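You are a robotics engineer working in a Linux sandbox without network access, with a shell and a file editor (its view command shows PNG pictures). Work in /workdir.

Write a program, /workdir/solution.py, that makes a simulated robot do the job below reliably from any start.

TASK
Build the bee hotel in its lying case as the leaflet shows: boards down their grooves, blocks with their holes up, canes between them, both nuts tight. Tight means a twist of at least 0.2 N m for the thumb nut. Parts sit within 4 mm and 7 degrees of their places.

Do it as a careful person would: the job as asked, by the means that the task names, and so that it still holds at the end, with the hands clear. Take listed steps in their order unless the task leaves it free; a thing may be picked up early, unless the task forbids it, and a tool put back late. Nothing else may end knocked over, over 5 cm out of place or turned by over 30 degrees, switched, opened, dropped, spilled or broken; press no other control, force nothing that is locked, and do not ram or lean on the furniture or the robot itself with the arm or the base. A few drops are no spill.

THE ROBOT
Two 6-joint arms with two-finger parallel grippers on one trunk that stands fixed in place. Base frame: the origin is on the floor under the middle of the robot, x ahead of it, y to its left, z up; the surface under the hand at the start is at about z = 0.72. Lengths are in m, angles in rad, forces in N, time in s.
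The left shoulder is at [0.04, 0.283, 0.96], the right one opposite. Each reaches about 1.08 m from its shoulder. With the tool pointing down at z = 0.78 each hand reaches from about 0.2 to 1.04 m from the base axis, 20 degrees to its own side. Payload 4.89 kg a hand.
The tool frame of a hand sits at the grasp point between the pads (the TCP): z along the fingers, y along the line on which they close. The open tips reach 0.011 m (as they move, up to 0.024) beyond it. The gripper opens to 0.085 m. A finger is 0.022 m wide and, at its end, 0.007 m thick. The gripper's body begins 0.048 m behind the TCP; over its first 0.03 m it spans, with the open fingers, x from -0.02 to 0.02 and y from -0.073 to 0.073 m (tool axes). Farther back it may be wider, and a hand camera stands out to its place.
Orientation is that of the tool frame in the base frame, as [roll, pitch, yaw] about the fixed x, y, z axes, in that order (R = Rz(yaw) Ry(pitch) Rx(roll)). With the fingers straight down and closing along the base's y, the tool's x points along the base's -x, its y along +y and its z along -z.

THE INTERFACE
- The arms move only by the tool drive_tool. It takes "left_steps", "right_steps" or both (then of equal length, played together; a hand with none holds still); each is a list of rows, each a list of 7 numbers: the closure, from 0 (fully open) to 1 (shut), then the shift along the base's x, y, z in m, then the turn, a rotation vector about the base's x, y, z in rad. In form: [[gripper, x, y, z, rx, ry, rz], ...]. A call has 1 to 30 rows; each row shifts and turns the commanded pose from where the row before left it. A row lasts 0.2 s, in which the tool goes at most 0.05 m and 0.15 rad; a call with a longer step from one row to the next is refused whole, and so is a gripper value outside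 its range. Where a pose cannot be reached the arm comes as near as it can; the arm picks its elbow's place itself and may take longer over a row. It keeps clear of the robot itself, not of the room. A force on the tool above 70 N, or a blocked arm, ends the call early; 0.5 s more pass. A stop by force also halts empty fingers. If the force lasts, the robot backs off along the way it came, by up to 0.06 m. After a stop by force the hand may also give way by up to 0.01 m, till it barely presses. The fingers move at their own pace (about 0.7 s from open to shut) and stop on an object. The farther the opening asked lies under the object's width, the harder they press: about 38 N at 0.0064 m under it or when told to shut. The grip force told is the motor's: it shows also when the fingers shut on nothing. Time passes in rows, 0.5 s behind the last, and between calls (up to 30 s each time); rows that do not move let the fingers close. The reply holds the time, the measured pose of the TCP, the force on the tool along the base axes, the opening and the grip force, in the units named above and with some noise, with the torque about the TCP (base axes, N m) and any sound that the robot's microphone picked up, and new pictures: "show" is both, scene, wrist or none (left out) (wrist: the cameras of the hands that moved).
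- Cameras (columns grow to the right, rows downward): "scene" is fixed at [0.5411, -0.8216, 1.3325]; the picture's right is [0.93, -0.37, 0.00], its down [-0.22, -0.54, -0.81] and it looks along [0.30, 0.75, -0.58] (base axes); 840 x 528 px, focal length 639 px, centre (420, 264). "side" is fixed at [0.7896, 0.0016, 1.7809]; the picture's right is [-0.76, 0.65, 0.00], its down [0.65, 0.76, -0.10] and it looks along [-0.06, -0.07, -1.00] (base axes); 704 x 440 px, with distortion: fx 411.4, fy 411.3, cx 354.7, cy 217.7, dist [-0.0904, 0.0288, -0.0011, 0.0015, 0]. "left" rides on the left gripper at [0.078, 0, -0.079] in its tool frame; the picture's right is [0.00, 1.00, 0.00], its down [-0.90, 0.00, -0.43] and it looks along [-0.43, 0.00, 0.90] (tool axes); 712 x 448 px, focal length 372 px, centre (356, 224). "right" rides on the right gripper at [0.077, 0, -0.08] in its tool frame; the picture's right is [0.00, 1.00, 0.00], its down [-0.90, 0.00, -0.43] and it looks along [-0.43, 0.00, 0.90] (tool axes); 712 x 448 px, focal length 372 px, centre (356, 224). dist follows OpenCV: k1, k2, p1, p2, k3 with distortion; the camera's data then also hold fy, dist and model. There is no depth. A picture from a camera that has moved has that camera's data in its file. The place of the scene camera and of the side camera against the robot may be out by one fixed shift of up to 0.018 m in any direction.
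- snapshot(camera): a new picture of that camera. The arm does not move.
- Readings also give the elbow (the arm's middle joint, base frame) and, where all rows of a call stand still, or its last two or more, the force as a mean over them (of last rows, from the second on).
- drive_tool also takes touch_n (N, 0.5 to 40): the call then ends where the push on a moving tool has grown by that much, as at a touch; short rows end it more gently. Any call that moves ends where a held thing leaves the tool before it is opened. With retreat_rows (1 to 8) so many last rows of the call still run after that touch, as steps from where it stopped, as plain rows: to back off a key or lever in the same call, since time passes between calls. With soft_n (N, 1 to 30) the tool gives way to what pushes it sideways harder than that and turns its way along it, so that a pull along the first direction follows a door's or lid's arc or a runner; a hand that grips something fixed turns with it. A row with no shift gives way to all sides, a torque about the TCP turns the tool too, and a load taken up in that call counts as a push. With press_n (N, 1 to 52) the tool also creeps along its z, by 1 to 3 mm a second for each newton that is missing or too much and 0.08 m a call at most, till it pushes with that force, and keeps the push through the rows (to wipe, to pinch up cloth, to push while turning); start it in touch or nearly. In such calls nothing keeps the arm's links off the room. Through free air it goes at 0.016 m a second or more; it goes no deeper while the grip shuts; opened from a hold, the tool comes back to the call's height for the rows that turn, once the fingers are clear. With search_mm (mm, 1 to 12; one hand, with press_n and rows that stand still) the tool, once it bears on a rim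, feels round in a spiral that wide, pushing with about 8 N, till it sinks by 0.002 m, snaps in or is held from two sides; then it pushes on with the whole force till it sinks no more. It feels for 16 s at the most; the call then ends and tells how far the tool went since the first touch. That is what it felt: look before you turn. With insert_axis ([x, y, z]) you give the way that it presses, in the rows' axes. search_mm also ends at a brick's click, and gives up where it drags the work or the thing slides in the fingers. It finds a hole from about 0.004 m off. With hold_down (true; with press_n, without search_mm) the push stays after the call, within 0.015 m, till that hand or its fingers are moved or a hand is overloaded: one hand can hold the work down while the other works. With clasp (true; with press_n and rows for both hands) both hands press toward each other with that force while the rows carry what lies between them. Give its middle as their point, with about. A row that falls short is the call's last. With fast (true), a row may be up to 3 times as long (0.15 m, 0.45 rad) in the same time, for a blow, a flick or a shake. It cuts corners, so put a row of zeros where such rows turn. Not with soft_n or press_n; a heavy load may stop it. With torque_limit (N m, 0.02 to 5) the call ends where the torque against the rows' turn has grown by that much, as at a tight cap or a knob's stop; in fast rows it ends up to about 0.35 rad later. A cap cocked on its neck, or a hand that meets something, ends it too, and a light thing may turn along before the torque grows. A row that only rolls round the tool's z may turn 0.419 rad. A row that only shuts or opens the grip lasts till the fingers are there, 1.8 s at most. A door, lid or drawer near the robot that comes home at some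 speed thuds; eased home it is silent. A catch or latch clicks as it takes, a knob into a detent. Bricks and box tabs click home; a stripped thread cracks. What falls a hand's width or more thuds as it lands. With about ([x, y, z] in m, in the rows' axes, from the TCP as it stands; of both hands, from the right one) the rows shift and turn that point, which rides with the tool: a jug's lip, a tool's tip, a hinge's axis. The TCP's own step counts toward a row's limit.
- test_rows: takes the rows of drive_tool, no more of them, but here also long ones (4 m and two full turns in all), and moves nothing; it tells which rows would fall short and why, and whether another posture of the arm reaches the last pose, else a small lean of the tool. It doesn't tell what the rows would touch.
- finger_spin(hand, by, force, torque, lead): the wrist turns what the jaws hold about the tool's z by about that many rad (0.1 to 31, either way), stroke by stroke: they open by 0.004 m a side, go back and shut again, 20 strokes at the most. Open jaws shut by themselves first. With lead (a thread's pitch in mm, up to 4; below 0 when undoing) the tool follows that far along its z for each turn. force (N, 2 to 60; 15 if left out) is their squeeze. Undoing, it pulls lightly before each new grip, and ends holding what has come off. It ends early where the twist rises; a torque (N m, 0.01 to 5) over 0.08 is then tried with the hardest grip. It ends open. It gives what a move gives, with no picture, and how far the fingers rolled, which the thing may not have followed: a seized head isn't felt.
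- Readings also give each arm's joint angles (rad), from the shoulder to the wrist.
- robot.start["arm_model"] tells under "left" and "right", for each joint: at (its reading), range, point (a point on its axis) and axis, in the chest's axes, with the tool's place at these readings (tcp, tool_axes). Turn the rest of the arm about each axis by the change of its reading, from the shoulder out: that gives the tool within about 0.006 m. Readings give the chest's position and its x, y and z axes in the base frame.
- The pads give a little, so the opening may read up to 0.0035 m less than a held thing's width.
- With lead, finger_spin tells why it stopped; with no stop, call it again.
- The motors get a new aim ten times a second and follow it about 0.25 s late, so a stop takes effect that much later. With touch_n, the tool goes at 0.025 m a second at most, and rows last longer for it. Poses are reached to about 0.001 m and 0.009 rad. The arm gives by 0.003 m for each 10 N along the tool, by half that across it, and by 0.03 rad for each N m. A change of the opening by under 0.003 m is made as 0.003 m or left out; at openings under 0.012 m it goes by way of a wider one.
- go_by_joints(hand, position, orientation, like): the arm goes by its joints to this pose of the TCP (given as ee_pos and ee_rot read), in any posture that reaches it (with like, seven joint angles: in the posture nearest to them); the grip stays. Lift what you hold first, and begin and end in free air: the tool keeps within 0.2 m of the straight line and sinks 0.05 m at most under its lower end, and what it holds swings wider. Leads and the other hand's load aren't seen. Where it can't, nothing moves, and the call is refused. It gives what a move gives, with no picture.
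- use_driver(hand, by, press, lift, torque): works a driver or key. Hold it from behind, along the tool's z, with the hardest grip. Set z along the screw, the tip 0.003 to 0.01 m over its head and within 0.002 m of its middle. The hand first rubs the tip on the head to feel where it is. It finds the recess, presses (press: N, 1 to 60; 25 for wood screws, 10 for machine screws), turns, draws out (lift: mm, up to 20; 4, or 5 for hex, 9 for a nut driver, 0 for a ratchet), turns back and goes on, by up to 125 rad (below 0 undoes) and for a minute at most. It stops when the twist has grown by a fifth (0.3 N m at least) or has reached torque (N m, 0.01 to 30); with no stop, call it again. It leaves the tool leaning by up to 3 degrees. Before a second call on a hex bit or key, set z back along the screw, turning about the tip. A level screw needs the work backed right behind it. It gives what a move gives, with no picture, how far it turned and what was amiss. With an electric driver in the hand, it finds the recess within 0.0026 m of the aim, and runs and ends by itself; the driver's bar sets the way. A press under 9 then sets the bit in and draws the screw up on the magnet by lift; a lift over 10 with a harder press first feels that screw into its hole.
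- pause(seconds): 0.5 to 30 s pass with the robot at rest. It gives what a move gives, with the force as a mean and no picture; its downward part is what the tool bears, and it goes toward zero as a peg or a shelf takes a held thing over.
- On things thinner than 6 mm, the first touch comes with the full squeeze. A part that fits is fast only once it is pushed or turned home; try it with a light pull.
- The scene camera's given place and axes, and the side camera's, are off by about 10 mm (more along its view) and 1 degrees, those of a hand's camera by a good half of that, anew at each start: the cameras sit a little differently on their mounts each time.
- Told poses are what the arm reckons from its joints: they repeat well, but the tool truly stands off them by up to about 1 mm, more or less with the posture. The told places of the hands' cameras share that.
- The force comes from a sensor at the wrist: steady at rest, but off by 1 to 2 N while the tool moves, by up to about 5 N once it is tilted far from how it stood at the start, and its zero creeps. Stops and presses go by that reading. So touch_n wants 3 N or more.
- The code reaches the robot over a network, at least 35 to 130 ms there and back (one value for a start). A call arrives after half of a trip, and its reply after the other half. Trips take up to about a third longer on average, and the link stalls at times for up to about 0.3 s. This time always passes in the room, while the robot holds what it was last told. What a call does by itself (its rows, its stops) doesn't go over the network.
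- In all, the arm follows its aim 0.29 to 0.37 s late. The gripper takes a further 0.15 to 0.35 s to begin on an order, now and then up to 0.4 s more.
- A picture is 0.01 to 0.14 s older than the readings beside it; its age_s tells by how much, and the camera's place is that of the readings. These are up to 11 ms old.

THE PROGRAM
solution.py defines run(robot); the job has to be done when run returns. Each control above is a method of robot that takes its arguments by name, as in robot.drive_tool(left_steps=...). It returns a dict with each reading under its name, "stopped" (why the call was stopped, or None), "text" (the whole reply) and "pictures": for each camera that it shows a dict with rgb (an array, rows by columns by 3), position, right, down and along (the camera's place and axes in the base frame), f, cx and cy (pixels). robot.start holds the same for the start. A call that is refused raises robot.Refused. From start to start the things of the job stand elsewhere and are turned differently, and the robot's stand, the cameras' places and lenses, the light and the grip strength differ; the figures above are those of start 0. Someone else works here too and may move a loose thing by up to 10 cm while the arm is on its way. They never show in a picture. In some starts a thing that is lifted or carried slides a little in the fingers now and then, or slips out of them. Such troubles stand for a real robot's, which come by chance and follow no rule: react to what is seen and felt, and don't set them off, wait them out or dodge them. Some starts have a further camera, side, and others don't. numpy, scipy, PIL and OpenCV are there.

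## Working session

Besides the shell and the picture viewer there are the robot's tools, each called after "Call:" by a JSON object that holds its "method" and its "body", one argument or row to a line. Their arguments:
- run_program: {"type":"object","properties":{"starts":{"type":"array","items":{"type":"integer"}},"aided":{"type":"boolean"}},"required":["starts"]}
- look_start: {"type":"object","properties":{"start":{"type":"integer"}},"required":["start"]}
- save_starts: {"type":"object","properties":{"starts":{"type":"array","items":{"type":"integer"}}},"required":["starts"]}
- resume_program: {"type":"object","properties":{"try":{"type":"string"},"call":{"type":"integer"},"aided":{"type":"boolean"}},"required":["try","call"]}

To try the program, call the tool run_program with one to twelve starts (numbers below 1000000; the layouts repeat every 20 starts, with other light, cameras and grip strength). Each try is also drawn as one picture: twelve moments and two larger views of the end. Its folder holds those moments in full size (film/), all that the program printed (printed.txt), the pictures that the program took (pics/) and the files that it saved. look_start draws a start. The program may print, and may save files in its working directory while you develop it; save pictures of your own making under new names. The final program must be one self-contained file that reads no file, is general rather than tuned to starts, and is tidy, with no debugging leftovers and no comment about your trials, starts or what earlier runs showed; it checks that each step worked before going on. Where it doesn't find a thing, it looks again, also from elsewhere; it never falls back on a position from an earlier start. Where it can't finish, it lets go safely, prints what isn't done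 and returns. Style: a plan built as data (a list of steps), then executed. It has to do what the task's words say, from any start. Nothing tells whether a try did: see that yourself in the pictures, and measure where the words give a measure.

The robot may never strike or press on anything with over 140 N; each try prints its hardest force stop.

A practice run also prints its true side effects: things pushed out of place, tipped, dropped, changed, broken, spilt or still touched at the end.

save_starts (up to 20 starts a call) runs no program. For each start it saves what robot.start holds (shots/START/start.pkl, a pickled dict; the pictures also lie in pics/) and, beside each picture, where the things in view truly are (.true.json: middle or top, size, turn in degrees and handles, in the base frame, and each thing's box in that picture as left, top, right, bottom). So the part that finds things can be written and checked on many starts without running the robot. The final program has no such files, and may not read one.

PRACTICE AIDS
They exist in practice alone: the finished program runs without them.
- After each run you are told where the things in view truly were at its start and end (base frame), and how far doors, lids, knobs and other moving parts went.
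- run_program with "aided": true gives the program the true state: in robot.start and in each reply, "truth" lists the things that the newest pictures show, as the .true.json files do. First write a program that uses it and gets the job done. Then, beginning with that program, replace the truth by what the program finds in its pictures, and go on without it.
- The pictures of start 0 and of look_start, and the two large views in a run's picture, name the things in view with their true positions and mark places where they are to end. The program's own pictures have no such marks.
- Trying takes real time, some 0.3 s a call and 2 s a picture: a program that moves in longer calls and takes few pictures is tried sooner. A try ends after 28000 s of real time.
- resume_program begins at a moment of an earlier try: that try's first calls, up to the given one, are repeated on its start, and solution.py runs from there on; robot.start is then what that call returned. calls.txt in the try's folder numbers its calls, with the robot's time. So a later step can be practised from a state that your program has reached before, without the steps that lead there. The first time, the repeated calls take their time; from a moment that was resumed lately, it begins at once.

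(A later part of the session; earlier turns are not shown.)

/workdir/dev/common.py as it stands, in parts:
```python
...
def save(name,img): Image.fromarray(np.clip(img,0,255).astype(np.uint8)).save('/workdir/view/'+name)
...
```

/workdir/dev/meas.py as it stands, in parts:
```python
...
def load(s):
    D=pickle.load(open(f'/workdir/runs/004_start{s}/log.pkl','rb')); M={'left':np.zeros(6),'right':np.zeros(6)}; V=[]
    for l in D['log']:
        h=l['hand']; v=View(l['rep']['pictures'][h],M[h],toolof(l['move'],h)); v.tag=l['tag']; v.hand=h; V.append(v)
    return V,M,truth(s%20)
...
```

```bash
cd /workdir && ls runs | tail -30; dev/lg 023 3 540 640 220
```

```text
020_start3
020_start33
020_start38
020_start6
021_start12
021_start2
021_start3
021_start38
021_start5
021_start6
022_start236
022_start237
022_start238
022_start239
022_start240
022_start241
022_start242
022_start243
022_start244
022_start245
022_start246
022_start247
023_start10
023_start12
023_start2
023_start29
023_start3
023_start38
023_start5
023_start6
[540 1331.8] r n18 (887.7 -225.6 900.0) e (0.2 0.3 0.0) (-2 -2 6) F (-0.4 0.2 1.8) Mz 0.01 g85.3/0 
[543 1339.9] r n33 (888.3 -279.7 899.9) e (0.8 0.7 -0.1) (2 1 1) F (-0.8 0.6 1.4) Mz 0.02 g85.3/0 
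[544 1339.9] review 3 views at (933 -253): nut on its rim(973 -220 720)0.61 hints 
[544 1339.9] TRUTH [(' gable', 731, -106, 783, 0), ('mb nut', 724, 323, 732, 0)]
[544 1339.9] search done None
[545 1358.7] r n19 (968.5 -218.9 844.0) e (-1.3 1.2 0.6) (6 3 7) F (-1.1 0.2 1.5) Mz 0.02 g55.2/0 
[546 1358.7] track nut on its rim True q0.70 (972.1 -218.9 720.0)(0 0 3102)
[547 1360.9] r n6 (968.5 -219.5 777.1) e (-0.4 -0.7 -0.1) (-4 -0 -6) F (-0.9 0.8 1.8) Mz 0.02 g41.2/0 
[548 1362.0] r n8 to5 (968.7 -219.1 776.3) e (-0.2 -0.3 27.1) (-2 -0 -6) F (-0.9 -0.1 1.5) Mz 0.02 g41.2/0 @3 TOUCH
[548 1362.0] TROUBLE grasp the fingers do not get down around the nut on its rim
[549 1363.1] r n1 (968.6 -219.2 776.4) e (-0.1 -0.1 0.1) (-2 0 -0) F (-0.6 -0.3 1.3) Mz 0.03 g47.2/0 
[550 1364.6] r n4 (968.7 -219.1 806.1) e (0.0 0.0 -0.2) (-2 0 -0) F (-0.9 0.9 0.9) Mz -0.01 g47.2/0 
[551 1365.7] r n2 (968.7 -219.2 844.4) e (0.0 -0.1 0.3) (-2 0 -0) F (-0.6 0.3 1.2) Mz 0.01 g47.2/0 
[552 1368.0] r n8 (926.6 -233.1 900.3) e (0.3 0.2 0.3) (3 -2 -1) F (-0.5 0.4 1.6) Mz 0.01 g85.3/0 
[554 1372.5] r n18 (900.6 -189.5 900.5) e (-1.5 -0.5 0.5) (2 -2 3) F (-0.2 0.9 1.4) Mz 0.01 g85.3/0 
[557 1380.6] r n33 (876.5 -234.4 899.6) e (0.5 2.5 -0.4) (1 -2 0) F (-0.2 0.7 1.2) Mz 0.03 g85.3/0 
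[558 1380.6] review 3 views at (972 -219): nut on its rim(1009 -253 720)0.64 hints 
[558 1380.6] TRUTH [(' gable', 731, -106, 783, 0), ('mb nut', 724, 323, 732, 0)]
[558 1380.6] search done None
[560 1399.6] r n33 (1002.6 -258.1 842.8) e (-2.3 2.8 1.2) (1 1 3) F (-1.5 -0.2 0.6) Mz -0.05 g55.2/0 
[561 1399.6] track nut on its rim False q0.64 (1009.4 -252.6 720.0)(0 0 1076)
[561 1399.6] TROUBLE grasp the nut on its rim is not where it was
[562 1401.1] r n1 (1002.6 -258.1 842.8) e (0.8 0.6 0.2) (1 1 3) F (-1.3 -0.2 0.8) Mz -0.04 g61.2/0 
[563 1404.8] r n15 (931.0 -252.9 901.0) e (1.0 -0.3 1.0) (1 -2 4) F (-0.5 0.9 1.3) Mz 0.01 g85.3/0 
[565 1409.3] r n18 (887.1 -225.3 901.0) e (-0.4 -0.0 1.0) (2 -1 4) F (-0.9 1.1 0.9) Mz 0.01 g85.3/0 
[568 1417.5] r n33 (886.9 -279.6 901.0) e (-0.6 0.2 1.0) (2 1 3) F (0.2 0.7 0.9) Mz 0.01 g85.3/0 
[569 1417.5] review 3 views at (1009 -253): nut on its rim(1011 -220 720)0.63 hints 
[569 1417.5] TRUTH [(' gable', 731, -106, 783, 0), ('mb nut', 724, 323, 732, 0)]
[569 1417.5] search done None
[570 1434.9] r n22 (1004.7 -220.4 841.7) e (-0.4 1.1 -1.0) (-2 4 1) F (-1.3 0.3 0.5) Mz 0.00 g55.2/0 
[571 1434.9] track nut on its rim True q0.59 (1009.0 -221.7 720.0)(-0 -0 -2972)
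[572 1438.1] r n6 (1000.9 -220.0 785.6) e (-1.7 2.7 9.1) (10 -7 7) F (-4.7 1.0 2.1) Mz -0.03 g42.8/0 @6 the held thing left the tool
[572 1438.1] TROUBLE grasp the right hand did not get there (@6 the held thing left the tool)
[573 1439.4] r n1 (1001.1 -220.5 786.1) e (0.2 -0.5 0.5) (0 0 0) F (-3.2 2.1 1.9) Mz -0.02 g50.0/0 
[574 1440.8] r n4 (1001.6 -220.9 815.1) e (0.7 -0.9 -0.5) (0 -0 0) F (-1.1 0.5 0.3) Mz -0.02 g48.9/0 
[575 1441.8] r n1 (1001.4 -221.0 842.4) e (0.5 -1.0 -1.3) (-0 2 -0) F (-0.8 0.9 0.5) Mz -0.03 g48.9/0 
[576 1443.5] r n5 (1000.1 -223.7 840.9) e (0.5 -0.4 -0.7) (2 -3 0) F (-1.3 0.4 0.7) Mz -0.01 g56.0/0 
[577 1443.5] track nut on its rim True q0.61 (1008.1 -216.4 720.0)(-0 -0 -2953)
[578 1445.6] r n6 (997.9 -220.1 781.1) e (-0.8 -1.9 5.7) (-6 -9 -11) F (-8.2 -4.7 9.1) Mz -0.24 g44.0/4 
[579 1446.7] r n9 to5 (996.5 -218.4 781.4) e (-2.2 -0.2 34.0) (-1 -0 -3) F (-11.9 0.2 5.4) Mz 0.04 g33.2/0 @2 TOUCH
[579 1446.7] TROUBLE grasp the fingers do not get down around the nut on its rim
[580 1448.2] r n1 (997.9 -218.3 781.2) e (1.4 0.1 -0.2) (-1 -2 7) F (-4.9 -0.2 3.1) Mz -0.07 g40.7/1 
[581 1449.7] r n4 (999.0 -218.5 810.0) e (2.5 -0.1 -1.4) (0 -2 7) F (-1.3 0.2 -0.1) Mz -0.02 g39.6/0 
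[582 1450.8] r n2 (999.0 -218.4 843.7) e (2.5 0.0 -0.7) (0 -2 7) F (-1.3 0.1 0.0) Mz -0.01 g39.6/0 
[583 1454.0] r n12 (927.9 -230.9 898.7) e (1.6 -0.1 -1.3) (2 1 8) F (-0.2 1.3 1.2) Mz 0.02 g85.3/0 
[585 1458.4] r n18 (903.4 -185.9 900.7) e (1.3 0.6 0.7) (0 4 3) F (-0.5 0.8 1.2) Mz 0.02 g85.3/0 
[588 1466.5] r n33 (876.6 -233.8 900.4) e (0.6 0.6 0.4) (-1 -1 6) F (0.3 0.7 1.1) Mz 0.02 g85.3/0 
[589 1466.5] review 3 views at (1008 -216): nut on its rim(1034 -194 720)0.65 hints 
[589 1466.5] TRUTH [(' gable', 731, -106, 783, 0), ('mb nut', 724, 323, 732, 0)]
[589 1466.5] search done None
[590 1481.9] r n30 (1024.3 -198.8 841.4) e (-2.0 1.1 -0.2) (-2 1 -7) F (-4.4 -1.1 1.8) Mz -0.11 g54.0/0 
[591 1481.9] track nut on its rim True q0.43 (1031.5 -197.1 720.0)(0 0 2034)
[592 1484.6] r n6 (1017.0 -189.1 795.5) e (-6.0 12.3 20.0) (24 -12 25) F (-35.1 18.6 31.5) Mz 0.47 g45.6/20 
[593 1485.8] r n12 to5 (1015.9 -191.1 796.2) e (-7.1 10.3 48.7) (15 -20 26) F (-13.1 -1.5 5.8) Mz -0.01 g41.2/3 @3 TOUCH
[593 1485.8] TROUBLE grasp the fingers do not get down around the nut on its rim
[594 1487.6] r n1 (1013.5 -189.9 798.0) e (-2.4 1.2 1.8) (2 -1 6) F (-2.9 0.5 2.7) Mz -0.07 g50.4/1 @1 the held thing left the tool
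[595 1489.1] r n4 (1013.9 -190.3 827.9) e (0.4 -0.4 -0.1) (0 -0 -1) F (-1.0 0.5 0.7) Mz -0.04 g47.6/0 
[596 1490.0] r n1 (1013.8 -190.4 844.0) e (0.3 -0.5 -0.2) (0 -0 -1) F (-1.0 0.5 0.3) Mz -0.05 g47.6/0 
[597 1492.8] r n10 (925.9 -198.3 900.8) e (-0.0 -0.1 -0.0) (1 3 -1) F (-0.5 0.9 1.0) Mz 0.02 g85.3/0 
[599 1497.4] r n19 (888.3 -169.0 898.9) e (0.8 0.8 -1.1) (2 1 -3) F (-0.4 0.7 1.3) Mz 0.02 g85.3/0 
[602 1505.6] r n33 (887.7 -223.5 899.4) e (0.2 0.9 -0.6) (-0 4 1) F (-0.4 0.3 1.1) Mz 0.01 g85.3/0 
[603 1505.6] review 3 views at (1032 -197): nut on its side(1024 -197 720)0.64 hints 
[603 1505.6] TRUTH [(' gable', 731, -106, 783, 0), ('mb nut', 724, 323, 732, 0)]
[603 1505.6] search done None
[604 1520.0] r n10 (1006.0 -203.2 847.9) e (-10.0 -0.4 4.7) (-33 13 39) F (-1.1 0.3 0.9) Mz -0.03 g55.2/0 stops so far: 1, the hardest at 70 N / @9 the force on the tool passed its limit at 70 N (the readings are from af
[604 1520.0] TROUBLE grasp the right hand did not get there (@9 the force on the tool passed its limit at 70 N (the readings are from after the stop))
[605 1525.1] r n22 (447.6 -449.3 998.6) e (-2.4 0.7 -1.4) (-2 -7 -2) F (-0.1 0.6 0.8) Mz 0.02 g55.2/0 stops so far: 1, the hardest at 70 N
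```

```bash
cd /workdir && dev/lg 023 3 425 545 200 | grep -v "^\[[0-9]* [0-9.]*\] [rl] n" ; ls runs/023_start3 runs/023_start3/pics | head -30; sed -n 1,40p dev/crop.py; sed -n 1,40p dev/zoom.py
```

```text
[426 845.8] review 3 views at (689 -105): hints 
[426 845.8] TRUTH [(' gable', 731, -103, 783, 0), ('mb nut', 724, 323, 732, 0)]
[443 915.8] review 3 views at (725 -221): nut upside down(724 -222 720)0.87 hints nut on its rim(948 -214)0.82 nut on its side(953 -235)0.77 nut on its side(943 -222)0.77 nut on its rim(948 -207)0.76 
[443 915.8] TRUTH [(' gable', 731, -103, 783, 0), ('mb nut', 724, 323, 732, 0)]
[443 915.8] search done None
[445 945.6] track nut upside down True q0.88 (725.8 -222.3 720.0)(0 0 -742)
[448 949.8] track nut upside down True q0.79 (725.7 -222.1 720.0)(0 0 -742)
[458 972.6] set_down done None
[458 972.6] turn_up done
[461 981.9] track nut on its rim True q0.58 (502.1 -29.5 720.0)(0 0 1589)
[464 986.2] track nut on its rim True q0.67 (502.0 -29.6 720.0)(0 0 1565)
[466 988.7] track nut on its rim True q0.66 (502.4 -29.8 720.0)(0 0 1565)
[476 1011.6] set_down done None
[476 1011.6] turn_up done
[483 1027.5] review 3 views at (590 60): nut(591 61 720)0.78 hints nut on its rim(615 -73)0.44
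[483 1027.5] TRUTH [(' gable', 731, -103, 783, 0), ('mb nut', 724, 323, 732, 0)]
[483 1027.5] search done None
[485 1050.8] track nut True q0.78 (591.5 60.5 720.0)(0 0 -349)
[488 1055.3] track nut True q0.82 (591.0 60.5 720.0)(0 0 -349)
[490 1057.7] track nut True q0.82 (591.2 60.5 720.0)(0 0 -349)
[493 1062.6] fetch ==== left nut: left lean 0
[495 1064.9] see_case case q0.90 (599.2 -106.9 720.1)(0 -0 -1546) hand q0.75 (0.7 -0.1 -0.8)(0 0 -0) part (-42.6 109.4 94.9)(-5 -4 796)
[498 1068.6] see_case case q0.88 (599.5 -106.8 719.9)(0 -1 -1547) hand q0.75 (0.7 -0.1 -0.8)(0 0 -0) part (-41.8 109.6 75.2)(-5 -4 789)
[501 1101.5] finger_spin {'hand': 'left', 'by': 6.283185307179586, 'torque': 0.3, 'lead': 1.0} (709.2 -62.0 817.2) F (0.3 0.1 0.2) M (0.01 0.04 0.00) g 0.0379 j6 -0.29 | fingers rolled: 6.283 / stroke
[502 1101.5] see_case case q0.87 (599.9 -106.0 719.9)(0 -0 -1547)
[505 1170.5] finger_spin {'hand': 'left', 'by': 18.84955592153876, 'torque': 0.3, 'lead': 1.0} (708.5 -61.9 815.7) F (0.3 0.0 0.3) M (0.02 0.02 0.00) g 0.0384 j6 -2.557 | fingers rolled: 17.977 / stro
[506 1170.5] see_case case q0.89 (600.6 -105.6 719.9)(-0 -0 -1549)
[509 1244.6] finger_spin {'hand': 'left', 'by': 18.84955592153876, 'torque': 0.3, 'lead': 1.0} (708.5 -63.0 818.1) F (0.4 0.5 0.5) M (-0.04 0.04 0.00) g 0.0379 j6 0.426 | fingers rolled: 13.439 / stro
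[512 1247.2] see_case case q0.92 (598.9 -102.7 720.1)(0 -0 -1595)
[512 1247.2] height_of left nut 1.2
[530 1298.7] review 3 views at (952 -206): nut on its side(935 -252 720)0.61 hints 
[530 1298.7] TRUTH [(' gable', 731, -106, 783, 0), ('mb nut', 724, 323, 732, 0)]
[530 1298.7] search done None
[532 1317.9] track nut on its side True q0.66 (933.4 -253.1 720.0)(0 0 530)
[534 1321.3] TROUBLE grasp the fingers do not get down around the nut on its side
[544 1339.9] review 3 views at (933 -253): nut on its rim(973 -220 720)0.61 hints 
[544 1339.9] TRUTH [(' gable', 731, -106, 783, 0), ('mb nut', 724, 323, 732, 0)]
[544 1339.9] search done None
runs/023_start3:
calls.txt
film
film.png
log.txt
pics
printed.txt
solution.py
views.pkl

runs/023_start3/pics:
000_left.json
000_left.png
000_right.json
000_right.png
000_scene.json
000_scene.png
000_side.json
000_side.png
003_right.json
003_right.png
006_right.json
006_right.png
008_right.json
008_right.png
011_right.json
011_right.png
014_right.json
014_right.png
016_right.json
# crop.py RUN:START:CALL ... -> view/a.png, centre crops
import sys; sys.path.insert(0,'/workdir/dev')
from lib import *
full='-f' in sys.argv; A=[a for a in sys.argv[1:] if a[0]!='-']; ims=[]
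for a in A:
    r,s,c=a.split(':'); v=Run(f'{r}_start{s}').at(int(c)); im=v.rgb.copy() if full else v.rgb[130:430,196:516].copy()
    cv2.putText(im,f'{s}:{v.m["call"]}',(4,14),0,.5,(255,255,255),1); ims.append(im)
n=2 if full else 4
while len(ims)%n: ims.append(0*ims[0])
Image.fromarray(np.vstack([np.hstack(ims[i:i+n]) for i in range(0,len(ims),n)])).save('/workdir/view/a.png')
# zoom.py RUN_startS x y z radius_px call... : crops round a world point
from lib import *
import sys
def zoom(v,p,r=70,k=3):
    u=v.project(np.array(p)).astype(int); im=cv2.copyMakeBorder(v.rgb,400,400,400,400,cv2.BORDER_CONSTANT); u=np.clip(u,-200,[900,640])+400
    return cv2.resize(im[u[1]-r:u[1]+r,u[0]-r:u[0]+r],None,fx=k,fy=k,interpolation=cv2.INTER_CUBIC)
if __name__=='__main__':
    rows=[]
    for spec in ' '.join(sys.argv[1:]).split(' / '):
        a=spec.split(); R=Run(a[0]); p=[float(x) for x in a[1:4]]
        rows.append(np.hstack([zoom(R.at(int(c)),p,int(a[4]),130/int(a[4])) for c in a[5:]]))
    w=max(r.shape[1] for r in rows); Image.fromarray(np.vstack([np.pad(r,((0,0),(0,w-r.shape[1]),(0,0))) for r in rows])).save('/workdir/view/a.png')
```

```bash
cd /workdir/dev && python crop.py -f 023:3:525 023:3:529 023:3:532 023:3:546 && cat ../runs/023_start3/printed.txt
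```

```text
lower timber block: dropped
left nut: dropped
left nut: the nut is not between the fingers
right nut: the fingers do not get down around the nut on its side
right nut: the fingers do not get down around the nut on its rim
right nut: the nut on its rim is not where it was
right nut: the right hand did not get there (stopped in row 6 (right hand): the held thing left the tool; the commanded pose is now the measured one)
right nut: the fingers do not get down around the nut on its rim
right nut: the fingers do not get down around the nut on its rim
right nut: the right hand did not get there (stopped in row 9 (right hand): the force on the tool passed its limit at 70 N (the readings are from after the stop); the commanded pose is now the measured one)
Not done: right nut
troubles [127, 386, 413, 534, 548, 561, 572, 579, 593, 604] built 15
```

View /workdir/view/a.png

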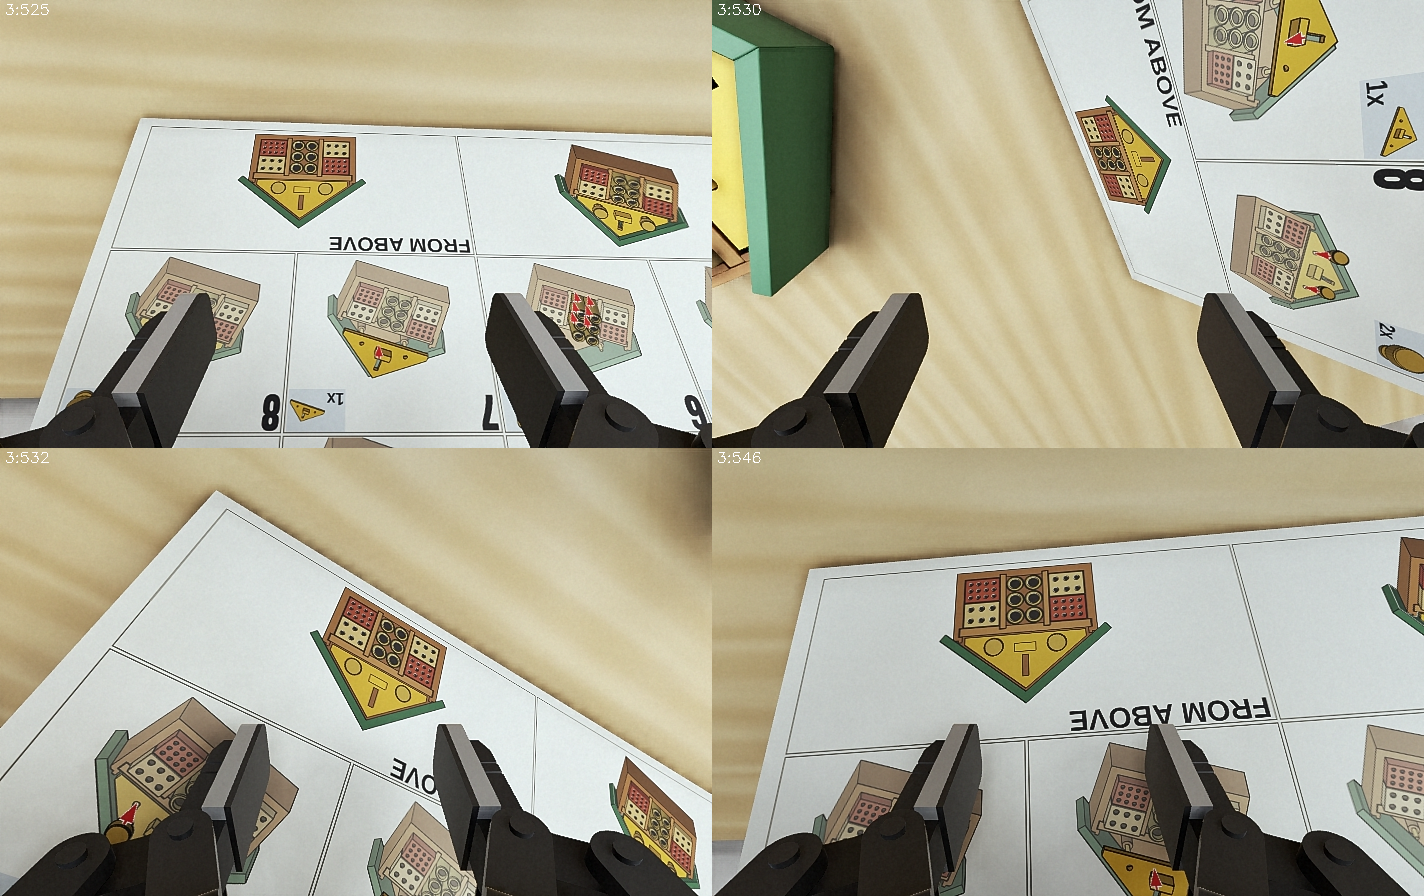

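```bash
cd /workdir && cat dev/lib.py; ls shots; python3 - <<'E'
import json,glob
for s in range(20):
    fs=glob.glob(f'shots/{s}/pics/*.true.json')
    seen={}
    for f in fs:
        d=json.load(open(f))
        for t in (d if isinstance(d,list) else d.get('things',d)):
            seen[t['name']]=t
    if s==0: print(list(seen)); print([t for n,t in seen.items() if 'leaf' in n])
    print(s,[(n,t.get('centre'),t.get('size'),t.get('yaw', t.get('turn'))) for n,t in seen.items() if not any(k in n for k in ('cane','block','divider','shelf','gable','nut','rack'))])
E
```

```text
from common import *
import time
np.set_printoptions(precision=3,suppress=True,linewidth=170)
for f in sorted(glob.glob('/workdir/src/*.py')): exec(compile(open(f).read(),f,'exec'))
KINDS={'hotel case':CASE,'grooved shelf':SHELF,'divider':DIVIDER,'timber block':TIMBER,'clay block':CLAY,'bamboo cane':CANE,'yellow gable':GABLE,'thumb nut':NUT}
def tthing(t):
    k=KINDS[t['name']]; T=flat(*t['centre'][:2],np.radians(t['yaw']),t['foot_top_z'][0])
    return Thing(k,T@flat(0,{CASE:-.0895,GABLE:-.0225}.get(k,0)))
def mkview(pic,cam,tool,gap,**kw):
    v=View(pic,cam,gap); v.tool=tool; v.rgb=pic['rgb']; v.__dict__.update(kw); return v
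def old(run,s):
    D=pickle.load(open(f'/workdir/runs/{run}_start{s}/log.pkl','rb')); C={h:Camera() for h in ('left','right')}; V=[]
    for l in D['log']:
        h=l['hand']
        if run=='006': V.append(mkview(l['pic'],C[h],l['tool'],l['gap'],tag=l['tag'],hand=h))
        else: V.append(mkview(l['rep']['pictures'][h],C[h],frame(Rot.from_euler('xyz',l['move'][h+'_ee_rot']).as_matrix(),l['move'][h+'_ee_pos']),OPEN,tag=l['tag'],hand=h))
    cal=pickle.load(open('/workdir/dev/'+('cal6.pkl' if run=='006' else 'cal.pkl'),'rb'))
    for h in C:
        C[h].mount[:]=cal[s,h][0]+(0 if run=='006' else np.r_[0,-.0013,.0027,0,0,0])
        P=np.array([(x,y,.72) for x in np.arange(.46,.85,.01) for y in np.arange(-.55,.33,.01)]); ref=[]
        for v in V:
            if v.tag=='survey' and v.hand==h: u=v.project(P); ref.append(v.tones_at(u[v.inside(u)]))
        C[h].table_tone=np.median(np.concatenate(ref),0)
    return V,C,[tthing(t) for t in (D['truth'] if run=='006' else truth(s%20))]
OLD=[('006',s) for s in (2,5,26,50,72,99)]+[('004',s) for s in (0,1,23,44,65,88,113,134,155,177)]
def draw(v,things,others=(),k=2):
    im=cv2.resize(v.rgb,None,fx=k,fy=k,interpolation=cv2.INTER_CUBIC).clip(0,255).astype(np.uint8)
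    for sh,T in things:
        e=Edges(v,sh,T,[o for o in others if o[1] is not T],2)
        for u,s,o in zip(v.project(apply(T,e.points)),e.strength,e.offsets):
            cv2.circle(im,tuple(int(round(a)) for a in (u+.5)*k-.5),1,(0,0,255) if s*np.exp(-.5*o*o)>.4 else (255,0,0),-1)
    return im
def rect(v,T,z,ext,res):
    X,Y=np.meshgrid(np.arange(ext[0],ext[1],res),np.arange(ext[3],ext[2],-res))
    return sample(v.rgb,v.project(apply(T,np.dstack([X,Y,0*X+z])*MM)))
BYNAME={k.name:k for k in [*KINDS.values(),*TOPPLED]}
class Run:
    def __init__(s,name):
        s.dir=glob.glob(f'/workdir/runs/{name}*')[0] if '_' not in name else f'/workdir/runs/{name}'; s.meta=pickle.load(open(s.dir+'/views.pkl','rb'))
    def at(s,call): return s.view(min(range(len(s.meta)),key=lambda i:abs(s.meta[i]['call']-call)))
    def view(s,i,cam=None):
        m=s.meta[i]; f=sorted((x for x in glob.glob(s.dir+'/pics/*.png') if '/000_' not in x),key=lambda x:int(x.split('/')[-1].split('_')[0]))[i][:-4]; pic=json.load(open(f+'.json')); pic['rgb']=np.array(Image.open(f+'.png').convert('RGB'))
        if cam is None: cam=Camera(); cam.mount=m['mount'].copy(); cam.table_tone=m['tone']
        return mkview(pic,cam,m['tool'],m['gap'],m=m,hand=m['hand'])
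0
1
10
11
12
13
14
15
16
17
18
19
2
3
4
5
6
7
8
9
['hotel case', 'grooved shelf', 'divider', 'timber block', 'clay block', 'bamboo cane', 'yellow gable', 'thumb nut']
[]
0 [('hotel case', [0.808, -0.098, 0.754], [0.231, 0.202, 0.068], -97.0)]
1 [('hotel case', [0.849, -0.111, 0.754], [0.231, 0.202, 0.068], -93.0)]
2 [('hotel case', [0.792, -0.129, 0.754], [0.231, 0.202, 0.068], -94.0)]
3 [('hotel case', [0.688, -0.105, 0.754], [0.231, 0.202, 0.068], -88.0)]
4 [('hotel case', [0.722, -0.184, 0.754], [0.231, 0.202, 0.068], -86.0)]
5 [('hotel case', [0.759, -0.067, 0.754], [0.231, 0.202, 0.068], -80.0)]
6 [('hotel case', [0.805, -0.048, 0.754], [0.231, 0.202, 0.068], -96.0)]
7 [('hotel case', [0.809, -0.126, 0.754], [0.231, 0.202, 0.068], -84.0)]
8 [('hotel case', [0.769, -0.076, 0.754], [0.231, 0.202, 0.068], -83.0)]
9 [('hotel case', [0.754, -0.165, 0.754], [0.231, 0.202, 0.068], -100.0)]
10 [('hotel case', [0.718, -0.067, 0.754], [0.231, 0.202, 0.068], -87.0)]
11 [('hotel case', [0.782, -0.06, 0.754], [0.231, 0.202, 0.068], -102.0)]
12 [('hotel case', [0.689, -0.131, 0.754], [0.231, 0.202, 0.068], -91.0)]
13 [('hotel case', [0.849, -0.105, 0.754], [0.231, 0.202, 0.068], -77.0)]
14 [('hotel case', [0.768, -0.175, 0.754], [0.231, 0.202, 0.068], -179.0)]
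15 [('hotel case', [0.724, -0.136, 0.754], [0.231, 0.202, 0.068], 87.0)]
16 [('hotel case', [0.778, -0.044, 0.754], [0.231, 0.202, 0.068], -97.0)]
17 [('hotel case', [0.817, -0.162, 0.754], [0.231, 0.202, 0.068], -95.0)]
18 [('hotel case', [0.689, -0.054, 0.754], [0.231, 0.202, 0.068], -97.0)]
19 [('hotel case', [0.734, -0.158, 0.754], [0.231, 0.202, 0.068], -90.0)]
```

View /workdir/runs/023_start3/film.png

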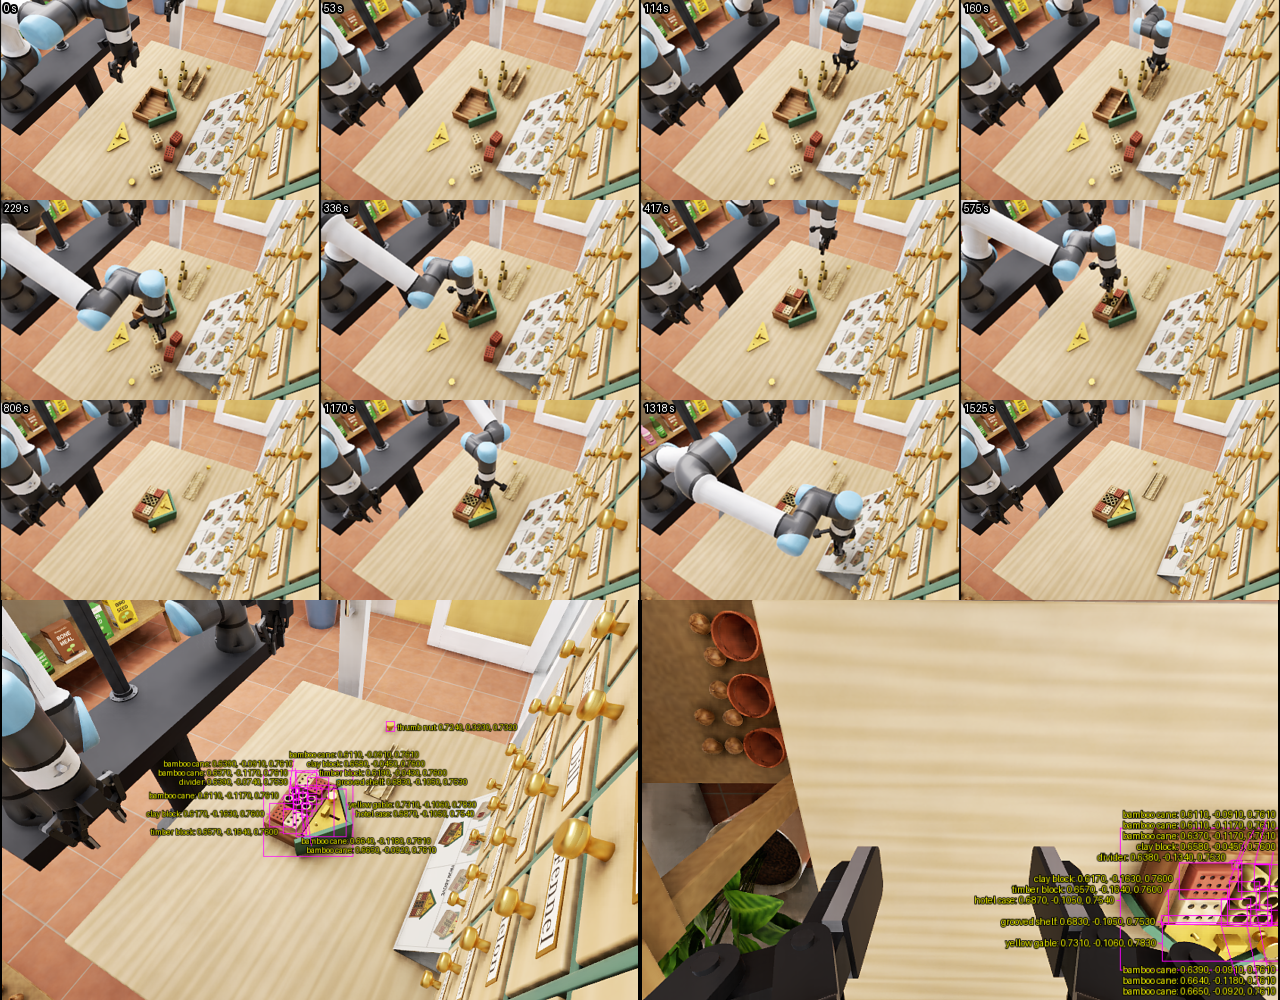

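```bash
cd /workdir && grep -a "get_bearings" runs/023_start3/log.txt | cut -c1-700; dev/lg 023 3 370 426 200 | grep -v "^\[[0-9]* [0-9.]*\] [rl] n"; dev/lg 023 3 512 531 200
```

```text
[  42   80.5] get_bearings sides (-645.0 425.0) mounts (-2.4 -2.1 6.5 1.6 -1.0 -0.1) (-0.8 2.0 -0.4 -0.7 16.5 -3.5) clay block(848 -304)0.94 clay block(844 -224)0.89 timber block(769 -275)0.91 timber block(828 -394)0.87 cane(721 87)0.86 cane(717 178)0.85 cane(706 134)0.84 cane(582 117)0.83 cane(635 77)0.80 cane(673 242)0.61 gable(584 -332)0.96 nut(761 -475)0.88 nut(817 323)0.80 shelf(815 148)0.82 divider(767 208)0.89 divider(766 88)0.87 cpu 55.9
[376 652.8] see_case case q0.96 (599.1 -107.3 720.1)(0 -0 -1541)
[376 652.8] height_of gable 0.1
[379 657.9] track nut True q0.86 (761.2 -474.0 720.0)(0 0 -213)
[382 662.4] track nut True q0.91 (761.4 -473.9 720.0)(0 0 -213)
[385 667.2] fetch ==== left nut: right lean 0
[386 670.5] DROP left nut (707 -61 814)
[386 670.5] TROUBLE screw_on dropped
[393 685.0] review 3 views at (707 -61): hints nut on its side(705 -105)0.46 nut on its rim(756 -101)0.44
[393 685.0] TRUTH [(' gable', 731, -103, 783, 0), ('mb nut', 815, 322, 732, 0)]
[400 729.1] review 3 views at (705 -105): hints nut on its rim(756 -101)0.44 nut upside down(725 -222)0.54 nut upside down(725 -222)0.53 nut on its side(705 -105)0.45 nut on its side(705 -111)0.44
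[400 729.1] TRUTH [(' gable', 731, -103, 783, 0), ('mb nut', 815, 322, 732, 0)]
[407 773.7] review 3 views at (725 -222): nut upside down(724 -222 720)0.86 hints 
[407 773.7] TRUTH [(' gable', 731, -103, 783, 0), ('mb nut', 815, 322, 732, 0)]
[407 773.7] search done None
[410 809.5] track nut True q0.75 (816.5 322.4 720.0)(0 0 985)
[413 813.8] track nut False q0.75 (816.5 322.4 720.0)(0 0 985)
[413 813.8] TROUBLE grasp the nut is not between the fingers
[418 823.4] review 1 views at (817 322): hints 
[418 823.4] TRUTH [(' gable', 731, -103, 783, 0), ('mb nut', 724, 323, 732, 0)]
[426 845.8] review 3 views at (689 -105): hints 
[426 845.8] TRUTH [(' gable', 731, -103, 783, 0), ('mb nut', 724, 323, 732, 0)]
[512 1247.2] see_case case q0.92 (598.9 -102.7 720.1)(0 -0 -1595)
[512 1247.2] height_of left nut 1.2
[513 1251.3] l n11 (401.6 199.5 1000.6) e (1.6 -0.5 0.6) (-4 3 -2) F (0.1 0.3 0.6) Mz 0.01 g37.9/0 
[514 1255.4] r n17 (840.6 -99.5 1000.6) e (0.6 0.5 0.6) (-7 -2 5) F (-1.2 0.4 1.3) Mz 0.02 g85.3/0 
[516 1258.0] r n9 (840.2 -300.0 999.5) e (0.2 0.0 -0.5) (6 2 -4) F (-0.5 0.6 1.7) Mz 0.01 g85.3/0 
[518 1260.8] r n10 (840.0 -560.9 1000.0) e (0.0 -0.9 0.0) (6 2 -4) F (-1.1 0.7 2.1) Mz 0.01 g85.3/0 
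[520 1263.7] r n10 (620.0 -519.2 999.8) e (0.0 0.8 -0.2) (1 -4 -4) F (-1.0 0.8 1.4) Mz 0.02 g85.3/0 
[522 1266.5] r n10 (458.9 -320.1 1000.6) e (-1.1 -0.1 0.6) (7 -2 1) F (-0.1 0.2 2.0) Mz 0.00 g85.3/0 
[524 1286.0] r n16 (925.4 -207.7 901.3) e (-0.5 -0.5 0.5) (8 -2 -0) F (-0.3 0.5 2.3) Mz 0.01 g85.3/0 
[526 1290.6] r n19 (887.4 -178.2 899.2) e (-0.1 0.6 -0.8) (2 5 -3) F (-0.3 0.3 1.8) Mz 0.02 g85.3/0 
[529 1298.7] r n33 (887.4 -232.4 899.3) e (-0.1 1.0 -0.7) (-2 -3 0) F (-0.8 0.1 2.0) Mz 0.02 g85.3/0 
[530 1298.7] review 3 views at (952 -206): nut on its side(935 -252 720)0.61 hints 
[530 1298.7] TRUTH [(' gable', 731, -106, 783, 0), ('mb nut', 724, 323, 732, 0)]
[530 1298.7] search done None
[531 1317.9] r n22 (934.7 -249.7 846.0) e (-0.5 1.9 0.8) (2 4 -5) F (-1.3 0.9 1.8) Mz 0.02 g55.2/0 
```

```bash
cd /workdir && ls runs | awk -F_ '{print $1}' | uniq -c | tr '\n' ' '; python3 - <<'E'
from PIL import Image
import numpy as np,glob
ims=[np.array(Image.open(glob.glob(f'shots/{s}/pics/*scene.png')[0]).convert('RGB').resize((336,211))) for s in range(20)]
Image.fromarray(np.vstack([np.hstack(ims[i:i+4]) for i in range(0,20,4)])).save('view/a.png')
E
```

```text
      1 002       1 003      10 004       1 005       6 006       3 007       3 008       2 009       2 010       6 011       1 012       1 013       1 014      12 015      12 016       5 017      12 018       5 019       8 020       6 021      12 022       8 023 
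```

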